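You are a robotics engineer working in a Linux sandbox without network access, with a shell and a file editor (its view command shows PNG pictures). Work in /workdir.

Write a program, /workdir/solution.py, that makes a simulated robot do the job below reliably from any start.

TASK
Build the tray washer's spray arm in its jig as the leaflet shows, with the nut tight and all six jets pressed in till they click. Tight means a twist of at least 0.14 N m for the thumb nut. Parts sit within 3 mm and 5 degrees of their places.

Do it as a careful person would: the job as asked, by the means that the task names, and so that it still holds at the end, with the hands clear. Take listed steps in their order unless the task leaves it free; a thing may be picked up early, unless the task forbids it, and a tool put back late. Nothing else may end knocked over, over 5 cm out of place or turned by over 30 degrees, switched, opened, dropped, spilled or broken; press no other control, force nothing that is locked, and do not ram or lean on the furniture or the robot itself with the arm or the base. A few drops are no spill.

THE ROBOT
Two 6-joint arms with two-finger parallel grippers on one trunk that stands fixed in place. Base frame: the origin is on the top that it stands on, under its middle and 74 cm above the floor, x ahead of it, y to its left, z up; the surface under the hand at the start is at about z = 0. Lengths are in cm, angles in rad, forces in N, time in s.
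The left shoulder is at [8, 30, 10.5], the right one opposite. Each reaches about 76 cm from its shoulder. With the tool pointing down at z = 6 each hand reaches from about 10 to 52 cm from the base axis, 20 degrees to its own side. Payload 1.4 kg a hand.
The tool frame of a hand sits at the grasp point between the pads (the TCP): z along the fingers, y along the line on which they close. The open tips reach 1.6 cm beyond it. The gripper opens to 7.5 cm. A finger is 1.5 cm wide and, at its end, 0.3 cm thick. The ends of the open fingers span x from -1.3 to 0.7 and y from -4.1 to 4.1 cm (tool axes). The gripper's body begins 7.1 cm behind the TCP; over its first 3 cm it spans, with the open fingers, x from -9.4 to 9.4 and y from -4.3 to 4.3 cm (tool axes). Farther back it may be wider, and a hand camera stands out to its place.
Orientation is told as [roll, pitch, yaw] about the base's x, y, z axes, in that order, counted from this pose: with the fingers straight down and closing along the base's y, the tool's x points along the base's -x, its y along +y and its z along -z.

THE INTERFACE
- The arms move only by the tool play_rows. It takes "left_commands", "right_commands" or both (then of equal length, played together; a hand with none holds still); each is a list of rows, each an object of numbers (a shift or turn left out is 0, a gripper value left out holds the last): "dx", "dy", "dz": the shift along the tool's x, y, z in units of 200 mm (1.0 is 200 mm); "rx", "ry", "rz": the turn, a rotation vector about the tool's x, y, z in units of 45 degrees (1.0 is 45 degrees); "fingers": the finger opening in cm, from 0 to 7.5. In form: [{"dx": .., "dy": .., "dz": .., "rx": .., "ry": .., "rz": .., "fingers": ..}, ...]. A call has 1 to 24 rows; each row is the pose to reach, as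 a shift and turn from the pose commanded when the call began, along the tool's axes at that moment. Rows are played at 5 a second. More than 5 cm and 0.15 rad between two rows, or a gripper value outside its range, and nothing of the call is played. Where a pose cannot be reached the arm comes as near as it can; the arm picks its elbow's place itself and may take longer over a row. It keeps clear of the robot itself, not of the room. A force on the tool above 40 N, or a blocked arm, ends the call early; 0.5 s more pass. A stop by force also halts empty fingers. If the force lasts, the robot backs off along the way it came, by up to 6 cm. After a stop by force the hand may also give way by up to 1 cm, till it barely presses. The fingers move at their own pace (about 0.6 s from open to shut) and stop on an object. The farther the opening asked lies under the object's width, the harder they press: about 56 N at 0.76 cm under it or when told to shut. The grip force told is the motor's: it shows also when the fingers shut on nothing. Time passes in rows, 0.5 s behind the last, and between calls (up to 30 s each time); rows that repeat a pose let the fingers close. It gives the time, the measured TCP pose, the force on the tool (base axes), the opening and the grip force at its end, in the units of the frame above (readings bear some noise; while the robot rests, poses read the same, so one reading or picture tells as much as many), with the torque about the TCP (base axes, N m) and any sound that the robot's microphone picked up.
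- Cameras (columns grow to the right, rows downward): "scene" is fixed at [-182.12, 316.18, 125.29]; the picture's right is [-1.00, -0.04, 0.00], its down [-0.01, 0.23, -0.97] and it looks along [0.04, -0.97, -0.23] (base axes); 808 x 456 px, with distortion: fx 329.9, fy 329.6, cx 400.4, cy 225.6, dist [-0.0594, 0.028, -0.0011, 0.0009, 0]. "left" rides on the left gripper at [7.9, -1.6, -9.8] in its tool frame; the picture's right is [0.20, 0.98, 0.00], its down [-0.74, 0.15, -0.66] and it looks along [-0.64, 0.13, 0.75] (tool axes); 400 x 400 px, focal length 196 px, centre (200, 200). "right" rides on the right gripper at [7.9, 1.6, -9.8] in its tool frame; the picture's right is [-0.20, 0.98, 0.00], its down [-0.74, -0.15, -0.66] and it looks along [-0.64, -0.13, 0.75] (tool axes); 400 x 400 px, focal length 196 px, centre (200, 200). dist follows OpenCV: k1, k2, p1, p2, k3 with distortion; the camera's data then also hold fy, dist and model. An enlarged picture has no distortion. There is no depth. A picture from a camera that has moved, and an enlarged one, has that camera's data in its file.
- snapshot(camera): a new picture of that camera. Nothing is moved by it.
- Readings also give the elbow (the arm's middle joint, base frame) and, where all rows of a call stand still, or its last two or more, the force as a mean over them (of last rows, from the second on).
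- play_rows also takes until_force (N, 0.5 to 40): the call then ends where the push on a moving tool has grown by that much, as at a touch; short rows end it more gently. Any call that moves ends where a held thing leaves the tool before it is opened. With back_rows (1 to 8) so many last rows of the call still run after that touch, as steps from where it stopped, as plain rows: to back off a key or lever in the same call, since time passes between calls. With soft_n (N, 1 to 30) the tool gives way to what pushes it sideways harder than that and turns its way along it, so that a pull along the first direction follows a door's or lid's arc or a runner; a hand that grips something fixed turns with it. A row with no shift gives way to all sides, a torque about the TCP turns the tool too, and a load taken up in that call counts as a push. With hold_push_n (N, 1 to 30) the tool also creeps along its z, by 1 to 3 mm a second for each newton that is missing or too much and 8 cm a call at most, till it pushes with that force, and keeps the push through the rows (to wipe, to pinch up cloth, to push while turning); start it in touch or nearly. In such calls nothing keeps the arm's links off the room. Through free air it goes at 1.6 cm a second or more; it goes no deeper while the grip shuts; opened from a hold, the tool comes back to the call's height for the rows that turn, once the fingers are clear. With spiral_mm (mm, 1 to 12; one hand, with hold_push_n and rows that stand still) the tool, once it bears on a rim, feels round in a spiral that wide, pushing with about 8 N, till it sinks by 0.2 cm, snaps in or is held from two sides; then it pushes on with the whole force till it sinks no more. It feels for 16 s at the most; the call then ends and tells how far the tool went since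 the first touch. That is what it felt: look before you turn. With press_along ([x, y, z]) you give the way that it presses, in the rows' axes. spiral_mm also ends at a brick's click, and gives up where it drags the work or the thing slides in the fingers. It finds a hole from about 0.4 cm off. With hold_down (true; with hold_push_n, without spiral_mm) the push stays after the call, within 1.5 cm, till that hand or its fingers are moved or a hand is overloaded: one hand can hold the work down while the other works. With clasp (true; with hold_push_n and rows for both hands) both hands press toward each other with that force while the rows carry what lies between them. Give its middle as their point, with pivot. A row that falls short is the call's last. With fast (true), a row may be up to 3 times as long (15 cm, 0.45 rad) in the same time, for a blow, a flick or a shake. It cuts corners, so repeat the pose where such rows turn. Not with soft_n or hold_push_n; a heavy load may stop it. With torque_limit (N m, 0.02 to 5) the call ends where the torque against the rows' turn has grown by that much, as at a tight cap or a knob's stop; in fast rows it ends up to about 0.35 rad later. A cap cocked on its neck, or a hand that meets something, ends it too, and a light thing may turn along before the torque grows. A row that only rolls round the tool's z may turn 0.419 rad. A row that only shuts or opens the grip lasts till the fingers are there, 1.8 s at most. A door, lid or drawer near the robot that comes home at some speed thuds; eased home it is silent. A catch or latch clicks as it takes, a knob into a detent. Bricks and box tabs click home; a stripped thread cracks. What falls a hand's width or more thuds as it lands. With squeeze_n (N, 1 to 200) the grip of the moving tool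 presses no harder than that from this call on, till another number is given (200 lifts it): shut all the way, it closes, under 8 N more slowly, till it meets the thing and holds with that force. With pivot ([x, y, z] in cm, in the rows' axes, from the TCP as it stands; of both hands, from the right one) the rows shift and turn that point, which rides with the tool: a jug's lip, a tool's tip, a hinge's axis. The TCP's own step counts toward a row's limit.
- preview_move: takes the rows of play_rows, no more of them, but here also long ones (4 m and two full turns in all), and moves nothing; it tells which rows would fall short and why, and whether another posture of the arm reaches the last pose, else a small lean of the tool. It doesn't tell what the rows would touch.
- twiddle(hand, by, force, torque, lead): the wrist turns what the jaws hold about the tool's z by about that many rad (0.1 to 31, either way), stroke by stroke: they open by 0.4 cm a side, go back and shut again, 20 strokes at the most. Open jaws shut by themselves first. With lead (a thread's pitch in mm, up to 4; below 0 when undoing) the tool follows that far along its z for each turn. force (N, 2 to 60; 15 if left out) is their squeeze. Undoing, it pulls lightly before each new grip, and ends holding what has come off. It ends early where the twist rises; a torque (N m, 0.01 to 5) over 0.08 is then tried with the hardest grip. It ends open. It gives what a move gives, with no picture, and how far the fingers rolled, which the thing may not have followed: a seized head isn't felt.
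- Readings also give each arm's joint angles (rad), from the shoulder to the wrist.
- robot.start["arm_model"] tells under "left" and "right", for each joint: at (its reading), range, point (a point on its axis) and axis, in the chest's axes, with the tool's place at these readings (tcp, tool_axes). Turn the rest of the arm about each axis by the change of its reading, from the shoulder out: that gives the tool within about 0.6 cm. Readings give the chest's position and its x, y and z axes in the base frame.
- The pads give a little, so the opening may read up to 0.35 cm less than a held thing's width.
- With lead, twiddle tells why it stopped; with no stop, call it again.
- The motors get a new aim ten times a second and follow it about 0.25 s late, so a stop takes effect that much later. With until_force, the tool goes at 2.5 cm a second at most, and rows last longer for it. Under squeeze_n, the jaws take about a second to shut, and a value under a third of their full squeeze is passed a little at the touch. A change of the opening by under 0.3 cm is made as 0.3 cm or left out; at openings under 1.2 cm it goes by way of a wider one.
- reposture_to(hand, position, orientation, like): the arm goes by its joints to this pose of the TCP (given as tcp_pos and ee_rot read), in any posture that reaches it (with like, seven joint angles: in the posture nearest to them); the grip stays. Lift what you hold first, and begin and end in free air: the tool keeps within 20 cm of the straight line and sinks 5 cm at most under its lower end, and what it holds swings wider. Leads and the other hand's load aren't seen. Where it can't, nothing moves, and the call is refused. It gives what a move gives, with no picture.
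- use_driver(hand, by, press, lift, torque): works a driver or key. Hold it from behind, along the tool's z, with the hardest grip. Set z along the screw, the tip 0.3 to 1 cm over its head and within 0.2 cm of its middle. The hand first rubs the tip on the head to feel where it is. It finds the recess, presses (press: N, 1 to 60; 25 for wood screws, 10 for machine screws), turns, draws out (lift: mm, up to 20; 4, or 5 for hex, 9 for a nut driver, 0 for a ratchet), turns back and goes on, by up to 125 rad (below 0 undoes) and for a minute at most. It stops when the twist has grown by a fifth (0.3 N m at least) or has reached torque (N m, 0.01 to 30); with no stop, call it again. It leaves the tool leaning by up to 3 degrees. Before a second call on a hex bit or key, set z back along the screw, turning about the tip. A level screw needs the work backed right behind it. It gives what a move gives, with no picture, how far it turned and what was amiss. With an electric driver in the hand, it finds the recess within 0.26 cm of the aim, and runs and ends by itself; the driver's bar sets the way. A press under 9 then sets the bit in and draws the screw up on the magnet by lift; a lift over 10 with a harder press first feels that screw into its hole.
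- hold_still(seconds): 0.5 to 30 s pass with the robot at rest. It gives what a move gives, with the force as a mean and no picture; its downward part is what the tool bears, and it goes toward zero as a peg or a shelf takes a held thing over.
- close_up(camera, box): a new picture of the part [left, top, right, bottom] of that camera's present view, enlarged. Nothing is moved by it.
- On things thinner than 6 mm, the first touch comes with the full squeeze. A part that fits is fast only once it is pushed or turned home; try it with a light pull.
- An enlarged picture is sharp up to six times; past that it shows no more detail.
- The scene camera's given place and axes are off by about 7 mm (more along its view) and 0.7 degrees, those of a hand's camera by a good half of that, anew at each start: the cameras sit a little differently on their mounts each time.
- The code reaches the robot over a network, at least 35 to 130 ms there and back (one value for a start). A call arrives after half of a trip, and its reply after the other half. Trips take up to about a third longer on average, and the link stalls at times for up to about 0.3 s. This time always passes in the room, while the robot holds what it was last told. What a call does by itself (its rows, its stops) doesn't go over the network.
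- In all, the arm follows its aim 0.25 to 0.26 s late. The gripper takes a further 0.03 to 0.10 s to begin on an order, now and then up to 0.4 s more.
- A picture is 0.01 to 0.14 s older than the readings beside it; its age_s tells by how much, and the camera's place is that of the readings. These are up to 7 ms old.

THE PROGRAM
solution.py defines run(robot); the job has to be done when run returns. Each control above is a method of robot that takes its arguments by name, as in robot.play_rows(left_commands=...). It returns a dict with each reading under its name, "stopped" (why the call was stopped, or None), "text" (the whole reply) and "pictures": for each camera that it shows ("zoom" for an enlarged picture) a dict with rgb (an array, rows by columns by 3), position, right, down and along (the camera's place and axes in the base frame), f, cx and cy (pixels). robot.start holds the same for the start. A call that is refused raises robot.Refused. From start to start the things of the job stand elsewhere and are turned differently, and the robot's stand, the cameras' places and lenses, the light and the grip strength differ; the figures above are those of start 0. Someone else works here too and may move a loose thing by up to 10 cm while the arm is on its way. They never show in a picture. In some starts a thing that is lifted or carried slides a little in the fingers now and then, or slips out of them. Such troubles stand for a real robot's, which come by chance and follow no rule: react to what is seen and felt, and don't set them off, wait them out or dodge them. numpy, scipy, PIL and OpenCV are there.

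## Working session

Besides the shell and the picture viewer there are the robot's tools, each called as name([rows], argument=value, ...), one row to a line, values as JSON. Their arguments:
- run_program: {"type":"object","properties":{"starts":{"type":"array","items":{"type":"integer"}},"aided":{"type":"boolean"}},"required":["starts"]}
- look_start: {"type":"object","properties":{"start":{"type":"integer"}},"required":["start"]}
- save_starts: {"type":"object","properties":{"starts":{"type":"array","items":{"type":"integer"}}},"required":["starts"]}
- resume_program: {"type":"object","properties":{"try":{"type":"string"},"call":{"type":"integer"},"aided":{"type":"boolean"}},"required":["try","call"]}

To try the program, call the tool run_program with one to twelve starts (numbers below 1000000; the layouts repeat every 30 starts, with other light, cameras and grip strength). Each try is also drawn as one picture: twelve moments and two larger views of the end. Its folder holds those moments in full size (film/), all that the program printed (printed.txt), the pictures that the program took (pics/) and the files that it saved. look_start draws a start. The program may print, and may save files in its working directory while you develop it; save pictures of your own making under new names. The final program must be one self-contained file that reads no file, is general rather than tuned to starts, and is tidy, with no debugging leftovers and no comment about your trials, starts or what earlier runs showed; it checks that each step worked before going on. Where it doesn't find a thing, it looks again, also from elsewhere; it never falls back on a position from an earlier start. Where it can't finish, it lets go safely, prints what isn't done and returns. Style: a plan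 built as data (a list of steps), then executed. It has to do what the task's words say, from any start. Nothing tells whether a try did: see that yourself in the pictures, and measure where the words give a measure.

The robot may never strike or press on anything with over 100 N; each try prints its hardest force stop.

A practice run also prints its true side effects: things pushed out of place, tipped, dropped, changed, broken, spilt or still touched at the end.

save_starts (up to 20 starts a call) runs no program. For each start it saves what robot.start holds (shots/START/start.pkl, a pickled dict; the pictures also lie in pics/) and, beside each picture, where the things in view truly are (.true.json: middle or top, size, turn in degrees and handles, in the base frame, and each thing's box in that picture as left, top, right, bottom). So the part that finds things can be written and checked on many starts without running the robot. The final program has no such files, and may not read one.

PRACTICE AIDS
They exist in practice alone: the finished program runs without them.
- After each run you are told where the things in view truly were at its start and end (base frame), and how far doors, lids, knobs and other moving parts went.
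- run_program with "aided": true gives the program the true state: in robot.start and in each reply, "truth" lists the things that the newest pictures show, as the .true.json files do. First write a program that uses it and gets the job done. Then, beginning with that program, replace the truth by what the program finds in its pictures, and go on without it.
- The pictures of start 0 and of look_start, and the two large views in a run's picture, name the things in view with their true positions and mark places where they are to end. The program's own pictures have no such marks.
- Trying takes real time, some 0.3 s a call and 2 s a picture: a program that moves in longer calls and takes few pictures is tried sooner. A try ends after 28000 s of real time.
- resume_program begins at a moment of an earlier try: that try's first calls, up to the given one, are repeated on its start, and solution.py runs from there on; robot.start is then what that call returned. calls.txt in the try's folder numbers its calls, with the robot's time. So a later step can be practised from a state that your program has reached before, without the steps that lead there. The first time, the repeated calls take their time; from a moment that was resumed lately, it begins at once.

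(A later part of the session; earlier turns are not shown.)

```bash
cd /workdir && wc -l src/* && cat src/h_handling.py
```

```text
   177 src/a_geometry.py
   146 src/b_models.py
   262 src/c_estimation.py
   254 src/d_pictures.py
   415 src/e_finding.py
   370 src/f_planning.py
   175 src/g_moving.py
   300 src/h_handling.py
   184 src/i_job.py
  2283 total


# ------------------------------------------------------------------------------------------------
# Handling the parts
# ------------------------------------------------------------------------------------------------

FULL_GRIP = 200                     # lifts the limit on the squeeze
PROBE = 23                          # the push that tells a hole from its rim
PUSHES = (33, 36, 38)               # the hardest push of each try at a firm fit
HOPS = np.vstack([np.zeros(3), circle(0.22, corners=6), circle(0.42, corners=9)])
FLEX = 0.04                         # how far the readings run ahead of the pads, per newton
TWIST = 0.33                        # the nut's 0.14 N m, the wrist's friction, and a reserve


class Hands(Body):
    """What the robot can do with a single part."""

    def look(self, arm, thing):
        """Measures a thing in an enlarged picture; tells whether it is where it was expected."""
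        picture = self.snap(arm) if thing.kind == "tube" else self.zoom(arm, thing.corners)
        return self.scene.measure(picture, thing, slack=SLID if thing.hand else NUDGED)

    def inspect(self, thing):
        """Takes a close look at how a loose thing lies."""
        scene = self.scene
        arm, tool = self.planner.viewpoint(thing)
        if arm is None:
            scene.things.remove(thing)
            raise Trouble(f"no hand can look at the {thing.kind}")
        self.travel(arm, tool, 6.0)
        scene.review([self.snap(arm)])
        if thing not in scene.things:
            raise Trouble(f"the {thing.kind} has been moved")
        if not (self.look(arm, thing) if thing.kind == "tube"
                else scene.identify(self.zoom(arm, thing.corners, 1.8), thing)):
            scene.things.remove(thing)
            raise Trouble(f"the {thing.kind} is not where it seemed to be")
        thing.inspected = True

    def pick(self, arm, thing, grasp):
        """Takes a thing from where it lies and lifts it."""
        def over(height):
            return shift(z=height) @ thing.pose @ grasp.tool

        thing.inspected = False
        thing.tried.append((arm, grasp.tool))
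        self.travel(arm, over(LIFT), self.planner.opening(arm, thing, grasp))
        arm.way_out = over(LIFT)
        for height, within in ((1.6, 0.15), (0, 0.08)):
            if not self.look(arm, thing):
                raise Trouble(f"the {thing.kind} does not lie as expected")
            if height:
                self.glide(arm, over(LIFT), 0.3)
            if self.glide(arm, over(height), within, rounds=4, until_force=20):
                raise Trouble("the fingers have met something")
        self.look(arm, thing)
        self.glide(arm, over(0), 0.1, rounds=2)
        say("# at grasp", six(inv(over(0)) @ arm.pose))
        self.grip(arm, thing, grasp)
        self.withdraw(arm, LIFT * Z)
        self.check_hold(arm, thing)

    def grip(self, arm, thing, grasp):
        """Shuts the fingers, which centres the thing between them."""
        thing.pass_to(arm)
        thing.grasp = grasp
        self.set_fingers(arm, 0)
        say("# grip", thing.kind, arm.gap, grasp.width, six(thing.value @ grasp.held))
        if not self.holds(arm, thing):
            thing.pass_to(None)
            raise Trouble(f"the fingers have missed the {thing.kind}")
        thing.stir((0.04, 0.6, 0.04, 0.08, 0.03, 0.4))
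        self.scene.belief.absorb(lambda: six(thing.value @ grasp.held)[1::2] / (0.03, 0.015, 0.015),
                                 [thing])

    @staticmethod
    def holds(arm, thing):
        return abs(arm.gap + 0.12 - thing.grasp.width) < 0.35

    def check_hold(self, arm, thing):
        """Makes sure that a thing is still in the fingers, and finds out how."""
        thing.stir(0.06 * SLID)
        if not (self.holds(arm, thing) and self.look(arm, thing)):
            raise Trouble(f"the {thing.kind} has slipped in the fingers")

    def withdraw(self, arm, way):
        self.glide(arm, pose(way) @ arm.pose, 0.5, rounds=2)
        arm.way_out = None

    def let_go(self, arm, thing):
        """Opens the fingers a little."""
        self.ease(arm)
        thing.pass_to(None)
        self.set_fingers(arm, max(thing.grasp.width, arm.gap) + 0.8)

    def touch(self, arm, tool, direction, end, steered):
        """Moves in short steps along a line of poses, tool(way left), till the way left is down to
        an end or the tool bears on something.  Beyond steered it lets itself be led aside.  Gives
        the way left."""
        def left():
            return (tool(0) - arm.pose)[:3, 3] @ direction

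        friction, lag = 1.0, 0.0
        while left() > end + 0.03 and lag < 2.4:
            before = left()
            step = min(before - end + 0.08, 0.3 if before > steered - 0.6 else 0.6)
            target = tool(before - step)
            if before < steered:
                target[:3, 3] = arm.pose[:3, 3] + step * direction
            stopped = self.step_to(arm, target)
            moved, push = before - left(), -arm.force @ direction
            lag = max(lag + step - moved, 0)
            say("#  touch left %.2f lag %.2f" % (left(), lag), six(inv(tool(left())) @ arm.pose),
                arm.force)
            if stopped or (moved < step / 2 and push > friction + 4):
                break
            if moved > step / 2:
                friction = np.clip(push, 1, 4)
        return left()

    def push(self, arm, tool, direction, hardest):
        """Pushes on along a line of poses, harder and harder, till the part snaps in or has slid
        to its end.  Gives the way left."""
        def left():
            return (tool(0) - arm.pose)[:3, 3] @ direction

        force, sliding = max(-arm.force @ direction, 5), np.inf
        while force < hardest + 1 and "snap" not in self.heard:
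            before = left()
            if before < -0.4 - FLEX * force or (before < 0 and force > sliding + 7):
                break
            posture = arm.joints_for(tool(before - 0.15))
            stopped = self.bear(arm, posture + arm.chain.lead(posture, force * direction))
            say("#  push %.0f left %.2f" % (force, left()), six(inv(tool(left())) @ arm.pose),
                arm.force, self.heard)
            if stopped:
                break
            if before - left() > 0.25:
                sliding = force
            else:
                force += 2
        self.ease(arm)
        say("# eased %.2f" % left(), arm.force)
        return -np.inf if "snap" in self.heard else left()

    def lay_down(self, arm, thing, place):
        """Lays a held thing on the table."""
        def tool(height):
            return shift(z=height) @ place @ thing.grasp.held

        lower = max(-carry(tool(0) @ thing.value, thing.shape.corners)[:, 2].min(), 0)
        self.travel(arm, tool(LIFT + lower))
        arm.way_out = arm.pose
        self.glide(arm, tool(0.7 + lower), 0.2, rounds=2)
        self.touch(arm, tool, -Z, -0.4, 0.3)
        self.let_go(arm, thing)
        self.withdraw(arm, LIFT * Z)
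        thing.put(place, (0.4, 0.4, 0.03, 0.01, 0.01, 0.1))
        thing.inspected, thing.tried = self.look(arm, thing), []

    def sight(self, arm, thing, seat, reach=2.2):
        """Measures a part and its seat in one picture; tells whether both were there."""
        spots = [seat.pose(0, before)[:3, 3] + seat.base.pose[:3, :3] @ side
                 for before in (0, seat.mouth) for side in (reach * X, -reach * X, 2.2 * Y, -2.2 * Y)]
        picture = self.zoom(arm, np.vstack(spots + [thing.pose[:3, 3]]), 0.3)
        others = seat.things + [t for t in self.scene.fitted("nut", *JETS) if t is not thing]
        found = [self.scene.measure(picture, other) for other in others]
        return self.scene.measure(picture, thing, slack=SLID if thing.hand else None) and any(found)

    def line_up(self, arm, thing, seat, tool):
        """Brings a held part in line with its seat, just short of it."""
        for before in (0.9, 0.6, 0.4, 0.3, 0.3, 0.3):
            thing.stir(0.06 * SLID)
            if not self.sight(arm, thing, seat, 6.2 if before > 0.5 else 2.2) and before < 0.5:
                raise Trouble(f"the {thing.kind} and its seat do not show")
            miss = norm(np.cross((tool(0) - arm.pose)[:3, 3], seat.direction))
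            say("# miss", miss)
            if before < 0.35 and miss < 0.07:
                break
            self.glide(arm, tool(seat.clear + before), 0.05, rounds=2)
        mark("aimed")

    def enter(self, arm, thing, seat, tool):
        """Starts a part into its seat; where it meets the rim, it tries a little to each side.
        Gives the line of poses that has led in."""
        def line(before):
            return pose(aside) @ tool(before)

        direction, entered = seat.direction, min(seat.stop + 0.25, seat.mouth - 0.3)
        self.heard, left = "", seat.clear
        for aside in carry(swing(Z, direction), HOPS if thing.setbacks else HOPS[:7]):
            if aside.any():
                say("# hop", aside)
                self.glide(arm, line(left + 0.45), 0.05, rounds=3)
            left = self.touch(arm, line, direction, seat.stop - 0.4, seat.mouth - 0.1)
            if seat.firm:
                hardest = PUSHES[0] if left < entered or thing.setbacks else PROBE
                if self.push(arm, line, direction, hardest) < left - 0.25:
                    return line
            elif left < entered:
                return line
            self.ease(arm)
        raise Trouble(f"the {thing.kind} does not go in")

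    def hangs_back(self, arm, thing, seat):
        """Whether a picture shows that a part has given way in the fingers instead of going in."""
        thing.stir(SLID)
        return self.sight(arm, thing, seat) and seat.way_left(thing) > seat.mouth - 0.15

    def insert(self, arm, thing, seat, angle):
        """Brings a held part home into its seat, lets it go and checks how it sits."""
        def tool(before):
            return seat.pose(angle, before) @ inv(thing.value)

        self.travel(arm, tool(seat.clear + 1.3))
        arm.way_out, thing.angle = arm.pose, angle
        self.check_hold(arm, thing)
        self.scene.settle()
        self.scene.review([self.snap(arm)])
        self.line_up(arm, thing, seat, tool)
        line = self.enter(arm, thing, seat, tool)
        for hardest in PUSHES:
            if (seat.firm and self.push(arm, line, seat.direction, hardest) > seat.mouth - 1.2
                    and self.hangs_back(arm, thing, seat)):
                raise Trouble(f"the {thing.kind} is stuck before its seat")
            self.let_go(arm, thing)
            self.withdraw(arm, 2.5 * Z)
            left = self.check_seat(arm, thing, seat, 0 if seat.firm else seat.stop)
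            home = "snap" in self.heard if thing.kind in JETS else left < seat.limit
            if home or not seat.firm or left > seat.mouth or hardest == PUSHES[-1]:
                break
            arm.way_out = arm.pose
            self.glide(arm, thing.pose @ thing.grasp.held, 0.1, until_force=20)
            self.grip(arm, thing, thing.grasp)
        if not home and left >= seat.limit:
            thing.stir(ROUGHLY)
            raise Trouble(f"the {thing.kind} does not sit as it should")
        if not home:
            print(f"A {thing.kind} is pressed in all the way, but no click was heard.")
        thing.seat = seat

    def check_seat(self, arm, thing, seat, guess):
        """Measures how far before its end a part is in its seat; inf if it does not show there."""
        self.scene.settle()
        thing.shape = FITTED.get(thing.kind, thing.shape)
        for retry in (False, True):
            if retry:
                self.glide(arm, shift(z=1.5) @ arm.pose, 0.5, rounds=1)
            self.scene.belief.recast(thing, lambda: seat.pose(thing.angle, guess), seat.things)
            thing.loosen(np.r_[np.where(seat.way, 0.2 + retry, 0.05), 0.01, 0.01,
                               0.03 / thing.shape.radius])
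            if self.sight(arm, thing, seat):
                say("# seated", six(inv(seat.pose(thing.angle)) @ thing.pose))
                return seat.way_left(thing)
        return np.inf

    def screw(self, nut):
        """Turns the nut down its thread, stroke by stroke, till it is tight."""
        seat, hold = nut.seat, grasps("nut")[0].held
        arm, turns = self.planner.stroke(nut, hold)
        left = seat.way_left(nut)

        def tool(angle, above=0.0):
            return seat.pose(angle, max(left, 0) + above) @ hold

        def sweep(angles, **options):
            return self.play(arm, arm.joints_for(np.array([tool(a) for a in angles])), **options)

        self.travel(arm, tool(turns[0], 2.5), 4.4)
        arm.way_out = arm.pose
        for _ in range(int(70 / (turns[0] - turns[-1]))):
            left = self.check_seat(arm, nut, seat, left)
            if left > 1.2:
                raise Trouble("the nut is not on its thread")
            self.glide(arm, tool(turns[0]), 0.1, rounds=3)
            self.set_fingers(arm, 0, squeeze_n=36)
            if left > 0.35:
                self.step_to(arm, shift(z=-0.45) @ arm.pose)
            stopped = sweep(turns[1:], torque_limit=0.2)
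            angle = turns[np.argmin([norm(tool(a) - arm.pose) for a in turns])]
            say("# stroke", left, stopped, angle - turns[0], arm.torque, arm.force)
            tight = bool(stopped) and self.twist(arm, seat, angle - turns[-1])
            self.set_fingers(arm, 4.4, squeeze_n=FULL_GRIP)
            if tight:
                self.withdraw(arm, 2.5 * Z)
                return self.check_seat(arm, nut, seat, 0) < 0.25
            sweep(turns[turns >= angle][::-1])
            self.glide(arm, tool(turns[0]), 0.15, rounds=2)
        raise Trouble("the nut does not get tight")

    def twist(self, arm, seat, most):
        """Turns the nut on in small steps; tells whether it takes the twist for tight."""
        self.set_fingers(arm, 0, squeeze_n=FULL_GRIP)
        axis = seat.pose(0)
        for _ in range(min(int(most / 0.04) + 3, 16)):
            say("#  twist", arm.torque)
            if arm.torque[2] > TWIST:
                return True
            self.step_to(arm, axis @ turn(-Z * 0.04) @ inv(axis) @ arm.pose)
        return False
```

```bash
cd /workdir && cat src/i_job.py && cat src/f_planning.py
```

```text
# ------------------------------------------------------------------------------------------------
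# The job
# ------------------------------------------------------------------------------------------------

def gap_between(a, b):
    return b.shape.distance(carry(inv(b.pose) @ a.pose, a.shape.points[::3])).min()


class Fitter(Hands):
    """The steps of the job.  Each makes one attempt and tells whether the step is done."""

    def __init__(self, robot):
        super().__init__(robot)
        self.target, self.fumbles = None, 0

    def find_things(self):
        def known():
            return all(map(self.scene.one, PATTERNS)) and not self.scene.missing()

        if self.scene.table is None:
            self.first_survey()
        else:
            self.survey(known)
        return known() or (self.surveys > 0 and all(map(self.scene.one, ("jig", "tube"))))

    def clear_jig(self):
        """Lays aside the parts that lie where the arm is to be built, or against other parts."""
        scene = self.scene
        if self.free_hands():
            return False
        back = inv(scene.one("jig").pose)
        for thing in sorted(scene.loose(), key=lambda thing: -thing.middle[2]):
            on_site = SITE.distance(carry(back, thing.corners)).min() < 0
            leaning = thing.kind in JETS and any(
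                gap_between(thing, other) < (0.3 if thing.inspected else 1.0)
                for other in scene.loose() if other.kind not in JETS)
            if (on_site and thing.kind not in ("axle", "tube") or leaning) and thing.setbacks < 4:
                self.target = thing
                if thing.inspected:
                    self.take(thing, ())
                else:
                    self.inspect(thing)
                return False
        return True

    def fit(self, kind):
        """Puts one part of a kind into its seat."""
        if self.free_hands(but=kind if self.fumbles < 2 else None):
            return False
        parts = [thing for thing in self.scene.every(kind) if thing.seat is None]
        if not parts:
            self.search(kind)
            return False
        thing = self.target = min(parts, key=lambda part: (
            not part.hand, part.setbacks, part is not self.target, not part.inspected))
        seats = seats_for(self.scene, kind)
        if not thing.hand and not thing.inspected:
            self.inspect(thing)
        if thing.kind != kind or not (thing.hand or self.take(thing, seats)):
            return False
        cost, seat, angle = self.planner.best_seat(thing.hand, thing, seats)
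        if np.isinf(cost):
            self.fumbles = 2
            raise Trouble(f"the {kind} cannot be fitted as it is held")
        self.insert(thing.hand, thing, seat, angle)
        return True

    def tighten(self, kind):
        if not self.screw(self.scene.one(kind)):
            raise Trouble(f"the {kind} jams above its seat")
        return True

    def rest(self):
        self.free_hands()
        for arm in self.arms:
            self.park(arm)
        return True

    def take(self, thing, seats):
        """Picks a thing up.  Tells whether it is held for one of the seats; else it has been laid
        where it can be taken better."""
        move = self.planner.plan(thing, seats)
        if move.arm is None:
            raise Trouble(f"no hand can take the {thing.kind}")
        self.fumbles = 0
        self.pick(move.arm, thing, move.grasp)
        if move.spot is not None:
            self.lay_down(move.arm, thing, move.spot)
        return move.spot is None

    def free_hands(self, but=None):
        """Lays down what the hands hold; tells whether there was anything."""
        held = [thing for thing in self.scene.things if thing.hand and thing.kind != but]
        for thing in held:
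            ways = [(0, thing.hand, thing.grasp)]
            move = self.planner.detour(thing, ways, self.planner.homeward(thing, ()))
            if move.arm is None:
                raise Trouble(f"there is no place for the {thing.kind}")
            self.lay_down(thing.hand, thing, move.spot)
        return bool(held)

    def search(self, kind):
        """Looks for a part: first round the place where one was lost, then all over the table."""
        def found():
            return any(thing.kind == kind for thing in self.scene.loose())

        lost, self.target = self.target, None
        if lost and lost not in self.scene.things:
            arm, tool = self.planner.viewpoint(lost, (15, 19))
            if arm:
                self.travel(arm, tool, 7.5)
                self.scene.review([self.snap(arm)])
        if not found():
            self.survey(found)

    def recover(self):
        """Takes the hands clear after a failed attempt, and notes what they have lost."""
        self.fumbles += 1
        if self.target:
            self.target.setbacks += 1
        for arm in self.arms:
            thing = self.load(arm)
            if arm.way_out is not None and thing:
                self.ease(arm)
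            if thing and arm.gap < 0.4:
                thing.pass_to(None)
                thing.put(resting(thing.kind, *thing.middle[:2], 0), ROUGHLY)
                self.scene.things.remove(thing)
            elif not thing and arm.grip > 5:
                self.set_fingers(arm, arm.gap + 1.0, squeeze_n=FULL_GRIP)
            if arm.way_out is not None:
                way_out, arm.way_out = arm.way_out, None
                self.glide(arm, way_out, 0.5, rounds=3)


Step = collections.namedtuple("Step", "words action arguments attempts")

PLAN = [
    Step("find the jig and the parts", Fitter.find_things, (), 4),
    Step("clear the jig", Fitter.clear_jig, (), 40),
    Step("set the axle into the jig's pocket", Fitter.fit, ("axle",), 16),
    Step("put the bearing ring over the axle", Fitter.fit, ("ring",), 16),
    Step("lay the spray tube over the axle", Fitter.fit, ("tube",), 16),
    Step("put the thumb nut on", Fitter.fit, ("nut",), 16),
    Step("tighten the thumb nut", Fitter.tighten, ("nut",), 4),
    *[Step("push an end stopper in", Fitter.fit, ("stopper",), 16)] * COUNTS["stopper"],
    *[Step("press a blue jet in", Fitter.fit, ("blue jet",), 16)] * COUNTS["blue jet"],
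    *[Step("press a red jet in", Fitter.fit, ("red jet",), 16)] * COUNTS["red jet"],
    Step("take the hands clear", Fitter.rest, (), 3),
]


def carry_out(fitter, step):
    """Makes attempts at a step; gives None when it is done, else the last trouble."""
    trouble, shaken = "it took too many attempts", False
    for _ in range(step.attempts):
        try:
            if shaken:
                shaken = False
                fitter.recover()
            if step.action(fitter, *step.arguments):
                return None
        except (Trouble, fitter.robot.Refused, np.linalg.LinAlgError, cv2.error) as error:
            say("# TROUBLE", step.words, repr(error))
            trouble, shaken = str(error), True
    return trouble


def run(robot):
    execute(Fitter(robot), PLAN)


def execute(fitter, plan):
    for number, step in enumerate(plan):
        mark(number, step)
        trouble = carry_out(fitter, step)
        if trouble:
            print(f"Stopped, as {trouble}. Not done:", "; ".join(left.words for left in plan[number:]))
            carry_out(fitter, Step("back off", lambda fitter: fitter.recover() or True, (), 2))
            carry_out(fitter, PLAN[-1])
            return
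    print("The spray arm is built.")


# ------------------------------------------------------------------------------------------------
# Grasps, seats, and the choice among them
# ------------------------------------------------------------------------------------------------

DOWN = turn(Y * PI)
LIFT = 3.5                                      # the straight way down to a grasp and up from it

LEANS = (0, -0.2, 0.2, -0.4, 0.4, -0.6, 0.6, -0.75)     # above 0 the camera is lifted

# tool is the tool's pose in the thing's frame, laid its pose in the frame of a spot on the table
# when it lays the thing down there.  A square grasp turns the thing into line with the pads.
Grasp = collections.namedtuple("Grasp", "tool laid width cost square")


def tool_at(x, y, z, yaw, lean):
    """The pose of a tool with its pads at a point, or as low as its fingers' ends may go."""
    hand = DOWN @ turn(Y * lean) @ pose(-PAD)
    ends = carry(hand, [(FINGER[0, 1], 0, TIP), (FINGER[0, 2], 0, TIP)])
    return spot_at(x, y, yaw, max(z, 0.25 - ends[:, 2].min())) @ hand


def span(points, margin=0.0):
    """Of points in the tool's frame, those that the fingers meet on either side as they shut."""
    back = TIP + margin - points[:, 2]
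    points = points[(back > 0) & (points[:, 0] < FINGER[0, 1] + margin) & (
        points[:, 0] > np.interp(back, FINGER[:, 0], FINGER[:, 2]) - margin)]
    y = points[:, 1] if len(points) else np.zeros(0)
    return points[y < y.min(initial=9) + 0.06], points[y > y.max(initial=-9) - 0.06]


@functools.lru_cache(maxsize=None)
def grasps(kind):
    """The grasps with which a part that lies in its usual way can be fitted."""
    yaws, both, rest = np.arange(24) * PI / 12, (0, PI), RESTS[kind][0]
    if kind in ("axle", "ring", "nut"):
        z, width = {"axle": (3.4, 1.6), "ring": (0.6, 3.4), "nut": (1.1, 3.04)}[kind]
        ways = [(0, yaw, lean, 0) for yaw in yaws for lean in LEANS[:1 if kind == "nut" else 5]]
    elif kind == "tube":
        z, width = TUBE_SIDE / 2, TUBE_SIDE
        ways = [(x, yaw, lean, abs(x) / 3) for x in (0, -2.5, 2.5, -5, 5) for yaw in both
                for lean in LEANS[:5]]
    elif kind == "stopper":
        z, width = 0.94, 2.56
        ways = [(-0.95 - 0.5 * max(-lean, 0), PI, lean, 0) for lean in LEANS[:5]]
        ways += [(-1.05, 0, lean, 0) for lean in (-0.6, -0.75)]
    else:
        z, width = JETS[kind]["radius"], 2 * JETS[kind]["radius"]
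        ways = [(0.3, yaw, lean, 2.2 - 4 * abs(lean))
                for yaw, lean in [(PI, -0.55), (PI, -0.65), (PI, -0.73), (0, 0.5), (0, 0.6)]]
    found = [(tool_at(x, 0, z, yaw, lean), cost + 1.5 * lean ** 2) for x, yaw, lean, cost in ways]
    return [Grasp(inv(rest) @ tool, tool, width, cost, True) for tool, cost in found]


@functools.lru_cache(maxsize=None)
def pinches(kind, number):
    """Grasps from all sides of a thing in one of its rests, which serve to lay it somewhere else.
    If it does not lie in its usual way, those are best that tip it over toward that."""
    shape, rest, found = SHAPES[kind], RESTS[kind][number], []
    points, middle = carry(rest, shape.points), carry(rest, shape.middle)
    offsets = np.linspace(-0.66, 0.66, 7) * min(shape.half.max(), 12)
    for yaw, offset, rise, lean in itertools.product(np.arange(24) * PI / 12, offsets, (0, 0.35), LEANS):
        x, y, _ = middle + offset * turn(Z * yaw)[:3, 0]
        tool = tool_at(x, y, middle[2] + rise, yaw, lean)
        local = carry(inv(tool), points)
        (near, far), wider = span(local, -0.1), span(local, 0.2)
        if min(len(near), len(far)) == 0:
            continue
        low, high = wider[0][:, 1].min(), wider[1][:, 1].max()
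        width, along = far[:, 1].max() - near[:, 1].min(), tool[:3, :3].T @ turn(Z * yaw)[:3, 0]
        apart = max((near @ along).min() - (far @ along).max(),
                    (far @ along).min() - (near @ along).max(), 0)
        slant = max(apart / max(width, 0.1), (high - low - width) / 0.6)
        if not 1.2 < width < 6 or slant > 0.55:
            continue
        tool = tool @ shift(y=(low + high) / 2)
        cost = 0.2 + 1.5 * lean ** 2 + 2 * rise + 4 * slant + 0.3 * abs(offset) + 0.1 * width
        laid, penalty = tool, 6 * bool(number)
        for end in (min(LEANS), max(LEANS)) if number else ():
            tipped = tool @ pose(PAD) @ turn(Y * (end - lean)) @ pose(-PAD)
            place = tipped @ inv(tool) @ rest
            if off_rest(kind, place) < off_rest(kind, rest) - 1.15:
                x, y, _ = carry(place, shape.middle)
                laid, penalty = shift(-x, -y, -carry(place, shape.corners)[:, 2].min()) @ tipped, 0
        found.append(Grasp(inv(rest) @ tool, laid, high - low, cost + penalty, False))
    return found


class Seat:
    """Where a part ends: its pose on a base, about the axis of a pivot, and how it gets there.

    The part may be turned about its z by any of the turns, and goes in along way, a direction in
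    its frame.  clear, mouth and stop are lengths before the end: there it is free of everything,
    there it has to be in line, and there a light push ends.  A firm fit goes on under a hard push."""

    def __init__(self, base, place, turns, way, clear, mouth=None, stop=0.0, pivot=None, firm=False):
        self.base, self.pivot, self.place, self.turns = base, pivot or base, place, turns
        self.way, self.clear, self.mouth, self.stop = way, clear, mouth or clear, stop
        self.firm, self.limit = firm, 0.12 if firm else stop + 0.3

    def pose(self, angle, before=0.0):
        frame = pose(self.pivot.pose[:3, 3], self.base.pose[:3, :3])
        return frame @ self.place @ turn(Z * angle) @ pose(-before * self.way)

    @property
    def direction(self):
        return self.pose(0)[:3, :3] @ self.way

    def way_left(self, thing):
        return (self.pose(0) - thing.pose)[:3, 3] @ self.direction

    @property
    def things(self):
        return list(dict.fromkeys([self.base, self.pivot]))


def seats_for(scene, kind):
    """The seats of a kind of part that are still free."""
    jig, axle, tube = (scene.one(name) for name in ("jig", "axle", "tube"))
    any_turn = np.arange(24) * PI / 12
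    if kind == "axle":
        seats = [Seat(jig, shift(z=PLATE), np.arange(4) * PI / 2, -Z, 1.0)]
    elif kind == "ring":
        seats = [Seat(jig, shift(z=1.4), any_turn, -Z, 5.4, 3.9, pivot=axle)]
    elif kind == "tube":
        seats = [Seat(jig, shift(z=SEAT - PLATE), (0, PI), -Z, 4.2, 2.7, pivot=axle)]
    elif kind == "nut":
        seats = [Seat(jig, shift(z=5.3), any_turn, -Z, 1.5, stop=0.75, pivot=axle)]
    elif kind == "stopper":
        seats = [Seat(tube, turn(Z * end) @ shift(-TUBE_END, 0, TUBE_SIDE / 2), (0,), X, PLUG,
                      stop=PLUG - 0.5, firm=True) for end in (0, PI)]
    else:
        length = JETS[kind]["length"]
        seats = [Seat(tube, shift(x, 0, TUBE_SIDE), any_turn, -Z, length, stop=length - 0.7, firm=True)
                 for x in HOLES[kind]]
    taken = [thing.pose[:3, 3] for thing in scene.fitted(kind)]
    return [seat for seat in seats if all(norm(seat.pose(0)[:3, 3] - spot) > 2.5 for spot in taken)]


Move = collections.namedtuple("Move", "cost arm grasp spot")
NO_MOVE = Move(np.inf, None, None, None)


def cheapest(entries):
    return min(entries, key=lambda entry: entry[0])


class Planner:
    """Chooses the hand and the grasp for a part, and where to lay it down if none leads home."""

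    def __init__(self, scene):
        self.scene = scene

    def rate(self, arm, tools, gaps, retreat, but, quick=False, push=None, leeway=0.0):
        """The cost of bringing the tool to each pose from that pose plus a retreat; inf if it fails.
        With leeway the fingers may seem to graze things."""
        away = tools.copy()
        away[:, :3, 3] += retreat
        joints, joints_away = arm.joints_for(tools), arm.joints_for(away)
        room = np.minimum(arm.chain.room(joints), arm.chain.room(joints_away))
        if push is not None:
            room = np.minimum(room, arm.chain.room(joints + arm.chain.lead(joints, push)) + 0.1)
        costs = np.where(room > 0.04 - 0.2 * leeway, 2 * ramp(room, 0.35, 0) ** 2, np.inf)
        if quick:
            return costs
        gaps, least = np.broadcast_to(gaps, len(tools)), np.full(len(tools), np.inf)
        for postures, wider in ((joints, 0.7), (joints, 0), ((joints + joints_away) / 2, 0.7),
                                (joints_away, 0.7)):
            chosen = np.flatnonzero(np.isfinite(costs))
            for some in np.split(chosen, range(200, len(chosen), 200)) if len(chosen) else ():
                table, things = self.scene.clearance(arm, postures[some], gaps[some] + wider, but=but)
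                least[some] = np.minimum(least[some], things)
                costs[some[(table < -0.05) | (things < 0.03 - leeway)]] = np.inf
        chosen = np.isfinite(costs)
        sight = carry((tools + away)[chosen] / 2, np.linspace(arm.mount.value[:3, 3], PAD, 12)[:-2])
        costs[chosen] += 4 * ramp(self.scene.room(sight, np.zeros(10), but), 0.6, 0)
        return costs + 3 * ramp(least, 0.7, 0) ** 2 + 10 * ramp(least, 0, -1)

    def at_spots(self, arm, thing, spots, chosen, quick):
        """The costs of taking or laying down a thing, for each of the spots and grasps."""
        tools = spots[:, None] @ np.array([grasp.laid for grasp in chosen])
        gaps = np.tile([grasp.width for grasp in chosen], len(spots))
        costs = self.rate(arm, tools.reshape(-1, 4, 4), gaps, LIFT * Z, [thing], quick)
        return costs.reshape(len(spots), -1)

    def at_seat(self, arm, thing, seat, holds, width, leeway=0.0):
        """The costs of fitting a thing, for each of the seat's turns and each hold."""
        tools = np.array([seat.pose(angle) for angle in seat.turns])[:, None] @ holds
        costs = self.rate(arm, tools.reshape(-1, 4, 4), width, -seat.direction * (seat.clear + 0.6),
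                          [thing], push=28 * seat.direction if seat.firm else None, leeway=leeway)
        return costs.reshape(len(tools), -1)

    def free_spots(self, thing):
        """Spots on the table to lay a thing down, and a cost for how crowded each is."""
        points = GRID[::7, ::7][cv2.erode(self.scene.table.astype(np.uint8),
                                          np.ones((31, 31)))[::7, ::7] > 0].astype(float)
        points = points[(points[:, 0] > 12) & (points[:, 0] < 52)]
        spots = np.array([spot_at(x, y, k * PI / 6) for x, y, _ in points for k in range(12)])
        outline = carry(spots @ RESTS[thing.kind][0],
                        thing.shape.points[::1 + len(thing.shape.points) // 25])
        site = SITE.distance(carry(inv(self.scene.one("jig").pose), outline.reshape(-1, 3)))
        room = np.minimum(self.scene.room(outline, np.full(outline.shape[1], 2.0), [thing]) + 2,
                          site.reshape(len(spots), -1).min(1))
        return spots[room > 2], 1.5 * ramp(room[room > 2], 5, 2)

    def homeward(self, thing, seats):
        """The (cost, arm, grasp) of each way to fit a thing; without seats, a guess."""
        table, found = grasps(thing.kind), []
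        holds = np.array([grasp.tool for grasp in table])
        for arm in self.scene.arms:
            costs = [self.at_seat(arm, thing, seat, holds, table[0].width).min(0) for seat in seats]
            costs = np.min(costs, axis=0) if seats else np.zeros(len(table))
            found += [(cost + grasp.cost, arm, grasp) for cost, grasp in zip(costs, table)]
        return found

    def takes(self, thing, ways):
        """Adds to the (cost, arm, grasp) of some ways the cost of taking a thing where it lies."""
        found = []
        for arm in self.scene.arms:
            own = [way for way in ways if way[1] is arm and np.isfinite(way[0])]
            if own:
                holds = np.array([way[2].tool for way in own])
                costs = self.rate(arm, thing.pose @ holds, [way[2].width for way in own], LIFT * Z,
                                  [thing], leeway=min(0.12 * thing.setbacks, 0.6))
                for hold in (hold for other, hold in thing.tried if other is arm):
                    costs += 2 * np.exp(-norm((holds - hold)[:, :3, :3], axis=(1, 2)) ** 2 / 0.3)
                found += [(way[0] + cost, *way[1:]) for way, cost in zip(own, costs)]
        return found

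    def plan(self, thing, seats=()):
        """The best Move toward one of the seats; without seats, toward a free spot."""
        onward, direct = self.homeward(thing, seats), NO_MOVE
        if seats and thing.rest == 0:
            direct = cheapest([NO_MOVE] + [Move(*way, None) for way in self.takes(thing, onward)])
        say("# plan", thing.kind, thing.rest, thing.middle, "home", cheapest(onward)[0], "direct",
            direct.cost)
        if direct.cost < 3.5:
            return direct
        ways = [(grasp.cost, arm, grasp) for arm in self.scene.arms
                for grasp in pinches(thing.kind, thing.rest)]
        return cheapest([self.detour(thing, self.takes(thing, ways), onward), direct])

    def detour(self, thing, ways, onward):
        """The best Move to a spot on the table, given the (cost, arm, grasp) of each way to hold a
        thing now, and of each way to fit it."""
        spots, crowding = self.free_spots(thing)

        def legs(options, some, quick):
            rows = [(np.full(len(some), np.inf), None, None)]
            for arm in self.scene.arms:
                chosen = sorted((way for way in options if way[1] is arm and np.isfinite(way[0])),
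                                key=lambda way: way[0])[:16]
                if chosen:
                    there = self.at_spots(arm, thing, spots[some], [way[2] for way in chosen], quick)
                    rows += [(way[0] + there[:, k], *way[1:]) for k, way in enumerate(chosen)]
            costs = np.array([row[0] for row in rows])
            return costs.min(0), [rows[k][1:] for k in costs.argmin(0)]

        def totals(some, quick):
            (first, how), (second, _) = legs(ways, some, quick), legs(onward, some, quick)
            nearer = 20 + 0.2 * norm(spots[some, :2, 3] - (25, 0), axis=1)
            way = 0.01 * norm(spots[some, :3, 3] - thing.middle, axis=1)
            return first + np.minimum(second, nearer) + crowding[some] + way + 2, how

        rough, best = totals(np.arange(len(spots)), True)[0], NO_MOVE
        order = np.argsort(rough)[:min(240, np.isfinite(rough).sum())]
        for some in np.split(order, range(24, len(order), 24)) if len(order) else ():
            if rough[some[0]] > best.cost - 0.5:
                break
            costs, how = totals(some, False)
            k = costs.argmin()
            best = cheapest([best, Move(costs[k], *how[k], spots[some[k]])])
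        say("# detour", best.cost, best.arm and (best.arm.name, best.spot[:2, 3], best.grasp.cost,
                                                 best.grasp.width))
        return best

    def stroke(self, nut, hold):
        """The arm that can turn the nut farthest in one stroke, and the turns of that stroke."""
        turns, found = -0.11 * np.arange(115), []
        tools = np.array([nut.seat.pose(angle) for angle in turns]) @ hold
        for arm in self.scene.arms:
            good = self.rate(arm, tools, 4.0, 2 * Z, [nut, *self.scene.every("tube")]) < 0.8
            for run in np.split(np.arange(len(turns)), np.flatnonzero(np.diff(good)) + 1):
                reach = norm((tools[0] - arm.foot)[:2, 3])
                found.append((abs(reach - 30) / 10 - len(run) * good[run[0]], arm, turns[run]))
        return cheapest(found)[1:]

    def opening(self, arm, thing, grasp):
        """The opening of the fingers that leaves the most room to a thing and its neighbours."""
        spare = np.arange(0.4, 2.1, 0.2)
        joints = np.tile(arm.joints_for(thing.pose @ grasp.tool), (len(spare), 1))
        room = self.scene.clearance(arm, joints, grasp.width + spare, but=[thing])[1]
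        return min(grasp.width + spare[np.minimum(room + 0.1, spare / 2).argmax()], 7.5)

    def best_seat(self, arm, thing, seats):
        """The (cost, seat, turn) at which a held thing is fitted best."""
        found = []
        for seat in seats:
            costs = self.at_seat(arm, thing, seat, inv(thing.value)[None], arm.gap, 0.15)[:, 0]
            found.append((costs.min(), seat, seat.turns[costs.argmin()]))
        return cheapest(found)

    def viewpoint(self, thing, distances=(7, 10, 15, 20)):
        """The arm, and the pose of its tool, that give a good look at a thing."""
        leans = (0, 0.3, -0.3, 0.6, -0.6, 0.9, -0.9)
        options = list(itertools.product(np.arange(16) * PI / 8, leans, distances))
        tools = np.array([pose(thing.middle) @ turn(Z * yaw) @ DOWN @ turn(Y * lean)
                          @ shift(-1.5, 0, -distance) for yaw, lean, distance in options])
        found, outline = [], carry(thing.pose, thing.shape.points[::1 + len(thing.shape.points) // 40])
        for arm in self.scene.arms:
            joints = arm.joints_for(tools)
            usable = np.flatnonzero(arm.chain.room(joints) > 0.05)
            if not len(usable):
                continue
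            room = np.min(self.scene.clearance(arm, joints[usable], 6.0), axis=0)
            for k in usable[room > 1.5]:
                eye = (tools[k] @ arm.mount.value)[:3, 3]
                hidden = sum(other.shape.hides(carry(inv(other.pose), outline),
                                               carry(inv(other.pose), eye), -0.05).mean()
                             for other in self.scene.things if other is not thing
                             and norm(other.middle - thing.middle) < other.shape.radius + 8)
                steep = unit(eye - thing.middle)[2]
                found.append((0.15 * options[k][2] + 4 * abs(steep - 0.9) + 6 * hidden
                              + 0.2 * abs(joints[k] - arm.joints).max(), arm, tools[k]))
        return min(found, key=lambda entry: entry[0], default=(0, None, None))[1:]

    def route(self, arm, goal, gap, load):
        """Postures that lead from the present one to a goal with room all round; None if none do."""
        start, rng = arm.joints, np.random.default_rng(0)
        ends = np.min(self.scene.clearance(arm, np.array([start, goal]), gap, load), axis=0)

        def judge(vias):
            path = rows_along(arm.chain, [start, *vias, goal], 2.5)
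            if arm.chain.room(np.array(vias)).min() < min(0.0, arm.chain.room(start)):
                return np.inf, vias
            room = np.min(self.scene.clearance(arm, path, gap, load), axis=0)
            steps = np.arange(len(path))
            wanted = np.minimum(3, np.minimum(ends[0] + 0.8 * (steps + 1), ends[1] + 0.8 * steps[::-1]))
            lack = np.maximum(wanted - room, 0)
            return 0.1 * len(path) + np.sum(lack ** 2) + 100 * (room < 0.4 * wanted - 0.1).any(), vias

        raised = np.eye(6)[1]
        options = [[start - a * raised, goal - b * raised]
                   for a, b in ((0, 0), (0.2, 0), (0, 0.2), (0.2, 0.2), (0.45, 0.45))]
        best = judge(options[0])
        if best[0] > 0.1 * len(rows_along(arm.chain, [start, goal], 2.5)) + 0.2:
            tucked = [np.r_[q[0], -0.2, 1.8, 1.2, PI / 2, q[5]] for q in (start, goal)]
            options.append([options[3][0], *tucked, options[3][1]])
            best = cheapest(map(judge, options))
        for attempt in range(150):
            if best[0] < (8 if attempt < 30 else 100):
                break
            vias = best[1] if len(best[1]) > 2 else [best[1][0], sum(best[1]) / 2, best[1][1]]
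            shaken = [q + rng.normal(0, 0.25, 6) * (rng.random() < 0.5) for q in vias]
            best = cheapest([best, judge(shaken)])
        say("# route", round(best[0], 1), attempt, len(best[1]), ends)
        return rows_along(arm.chain, [start, *best[1], goal], 3.5) if best[0] < 100 else None


def rows_along(chain, postures, step):
    """Postures along a polygon, no more than a step and 0.13 rad of the tool apart."""
    rows = []
    for a, b in zip(postures, postures[1:]):
        tools = chain.forward(np.linspace(a, b, 9))
        shifts = norm(np.diff(tools[:, :3, 3], axis=0), axis=1)
        turns = norm(np.diff(tools[:, :3, :3], axis=0), axis=(1, 2)) / np.sqrt(2)
        count = int(np.ceil(8 * max(shifts.max() / step, turns.max() / 0.125) - 1e-6))
        rows += list(np.linspace(a, b, count + 1)[1:])
    return np.array(rows or [postures[-1]])
```

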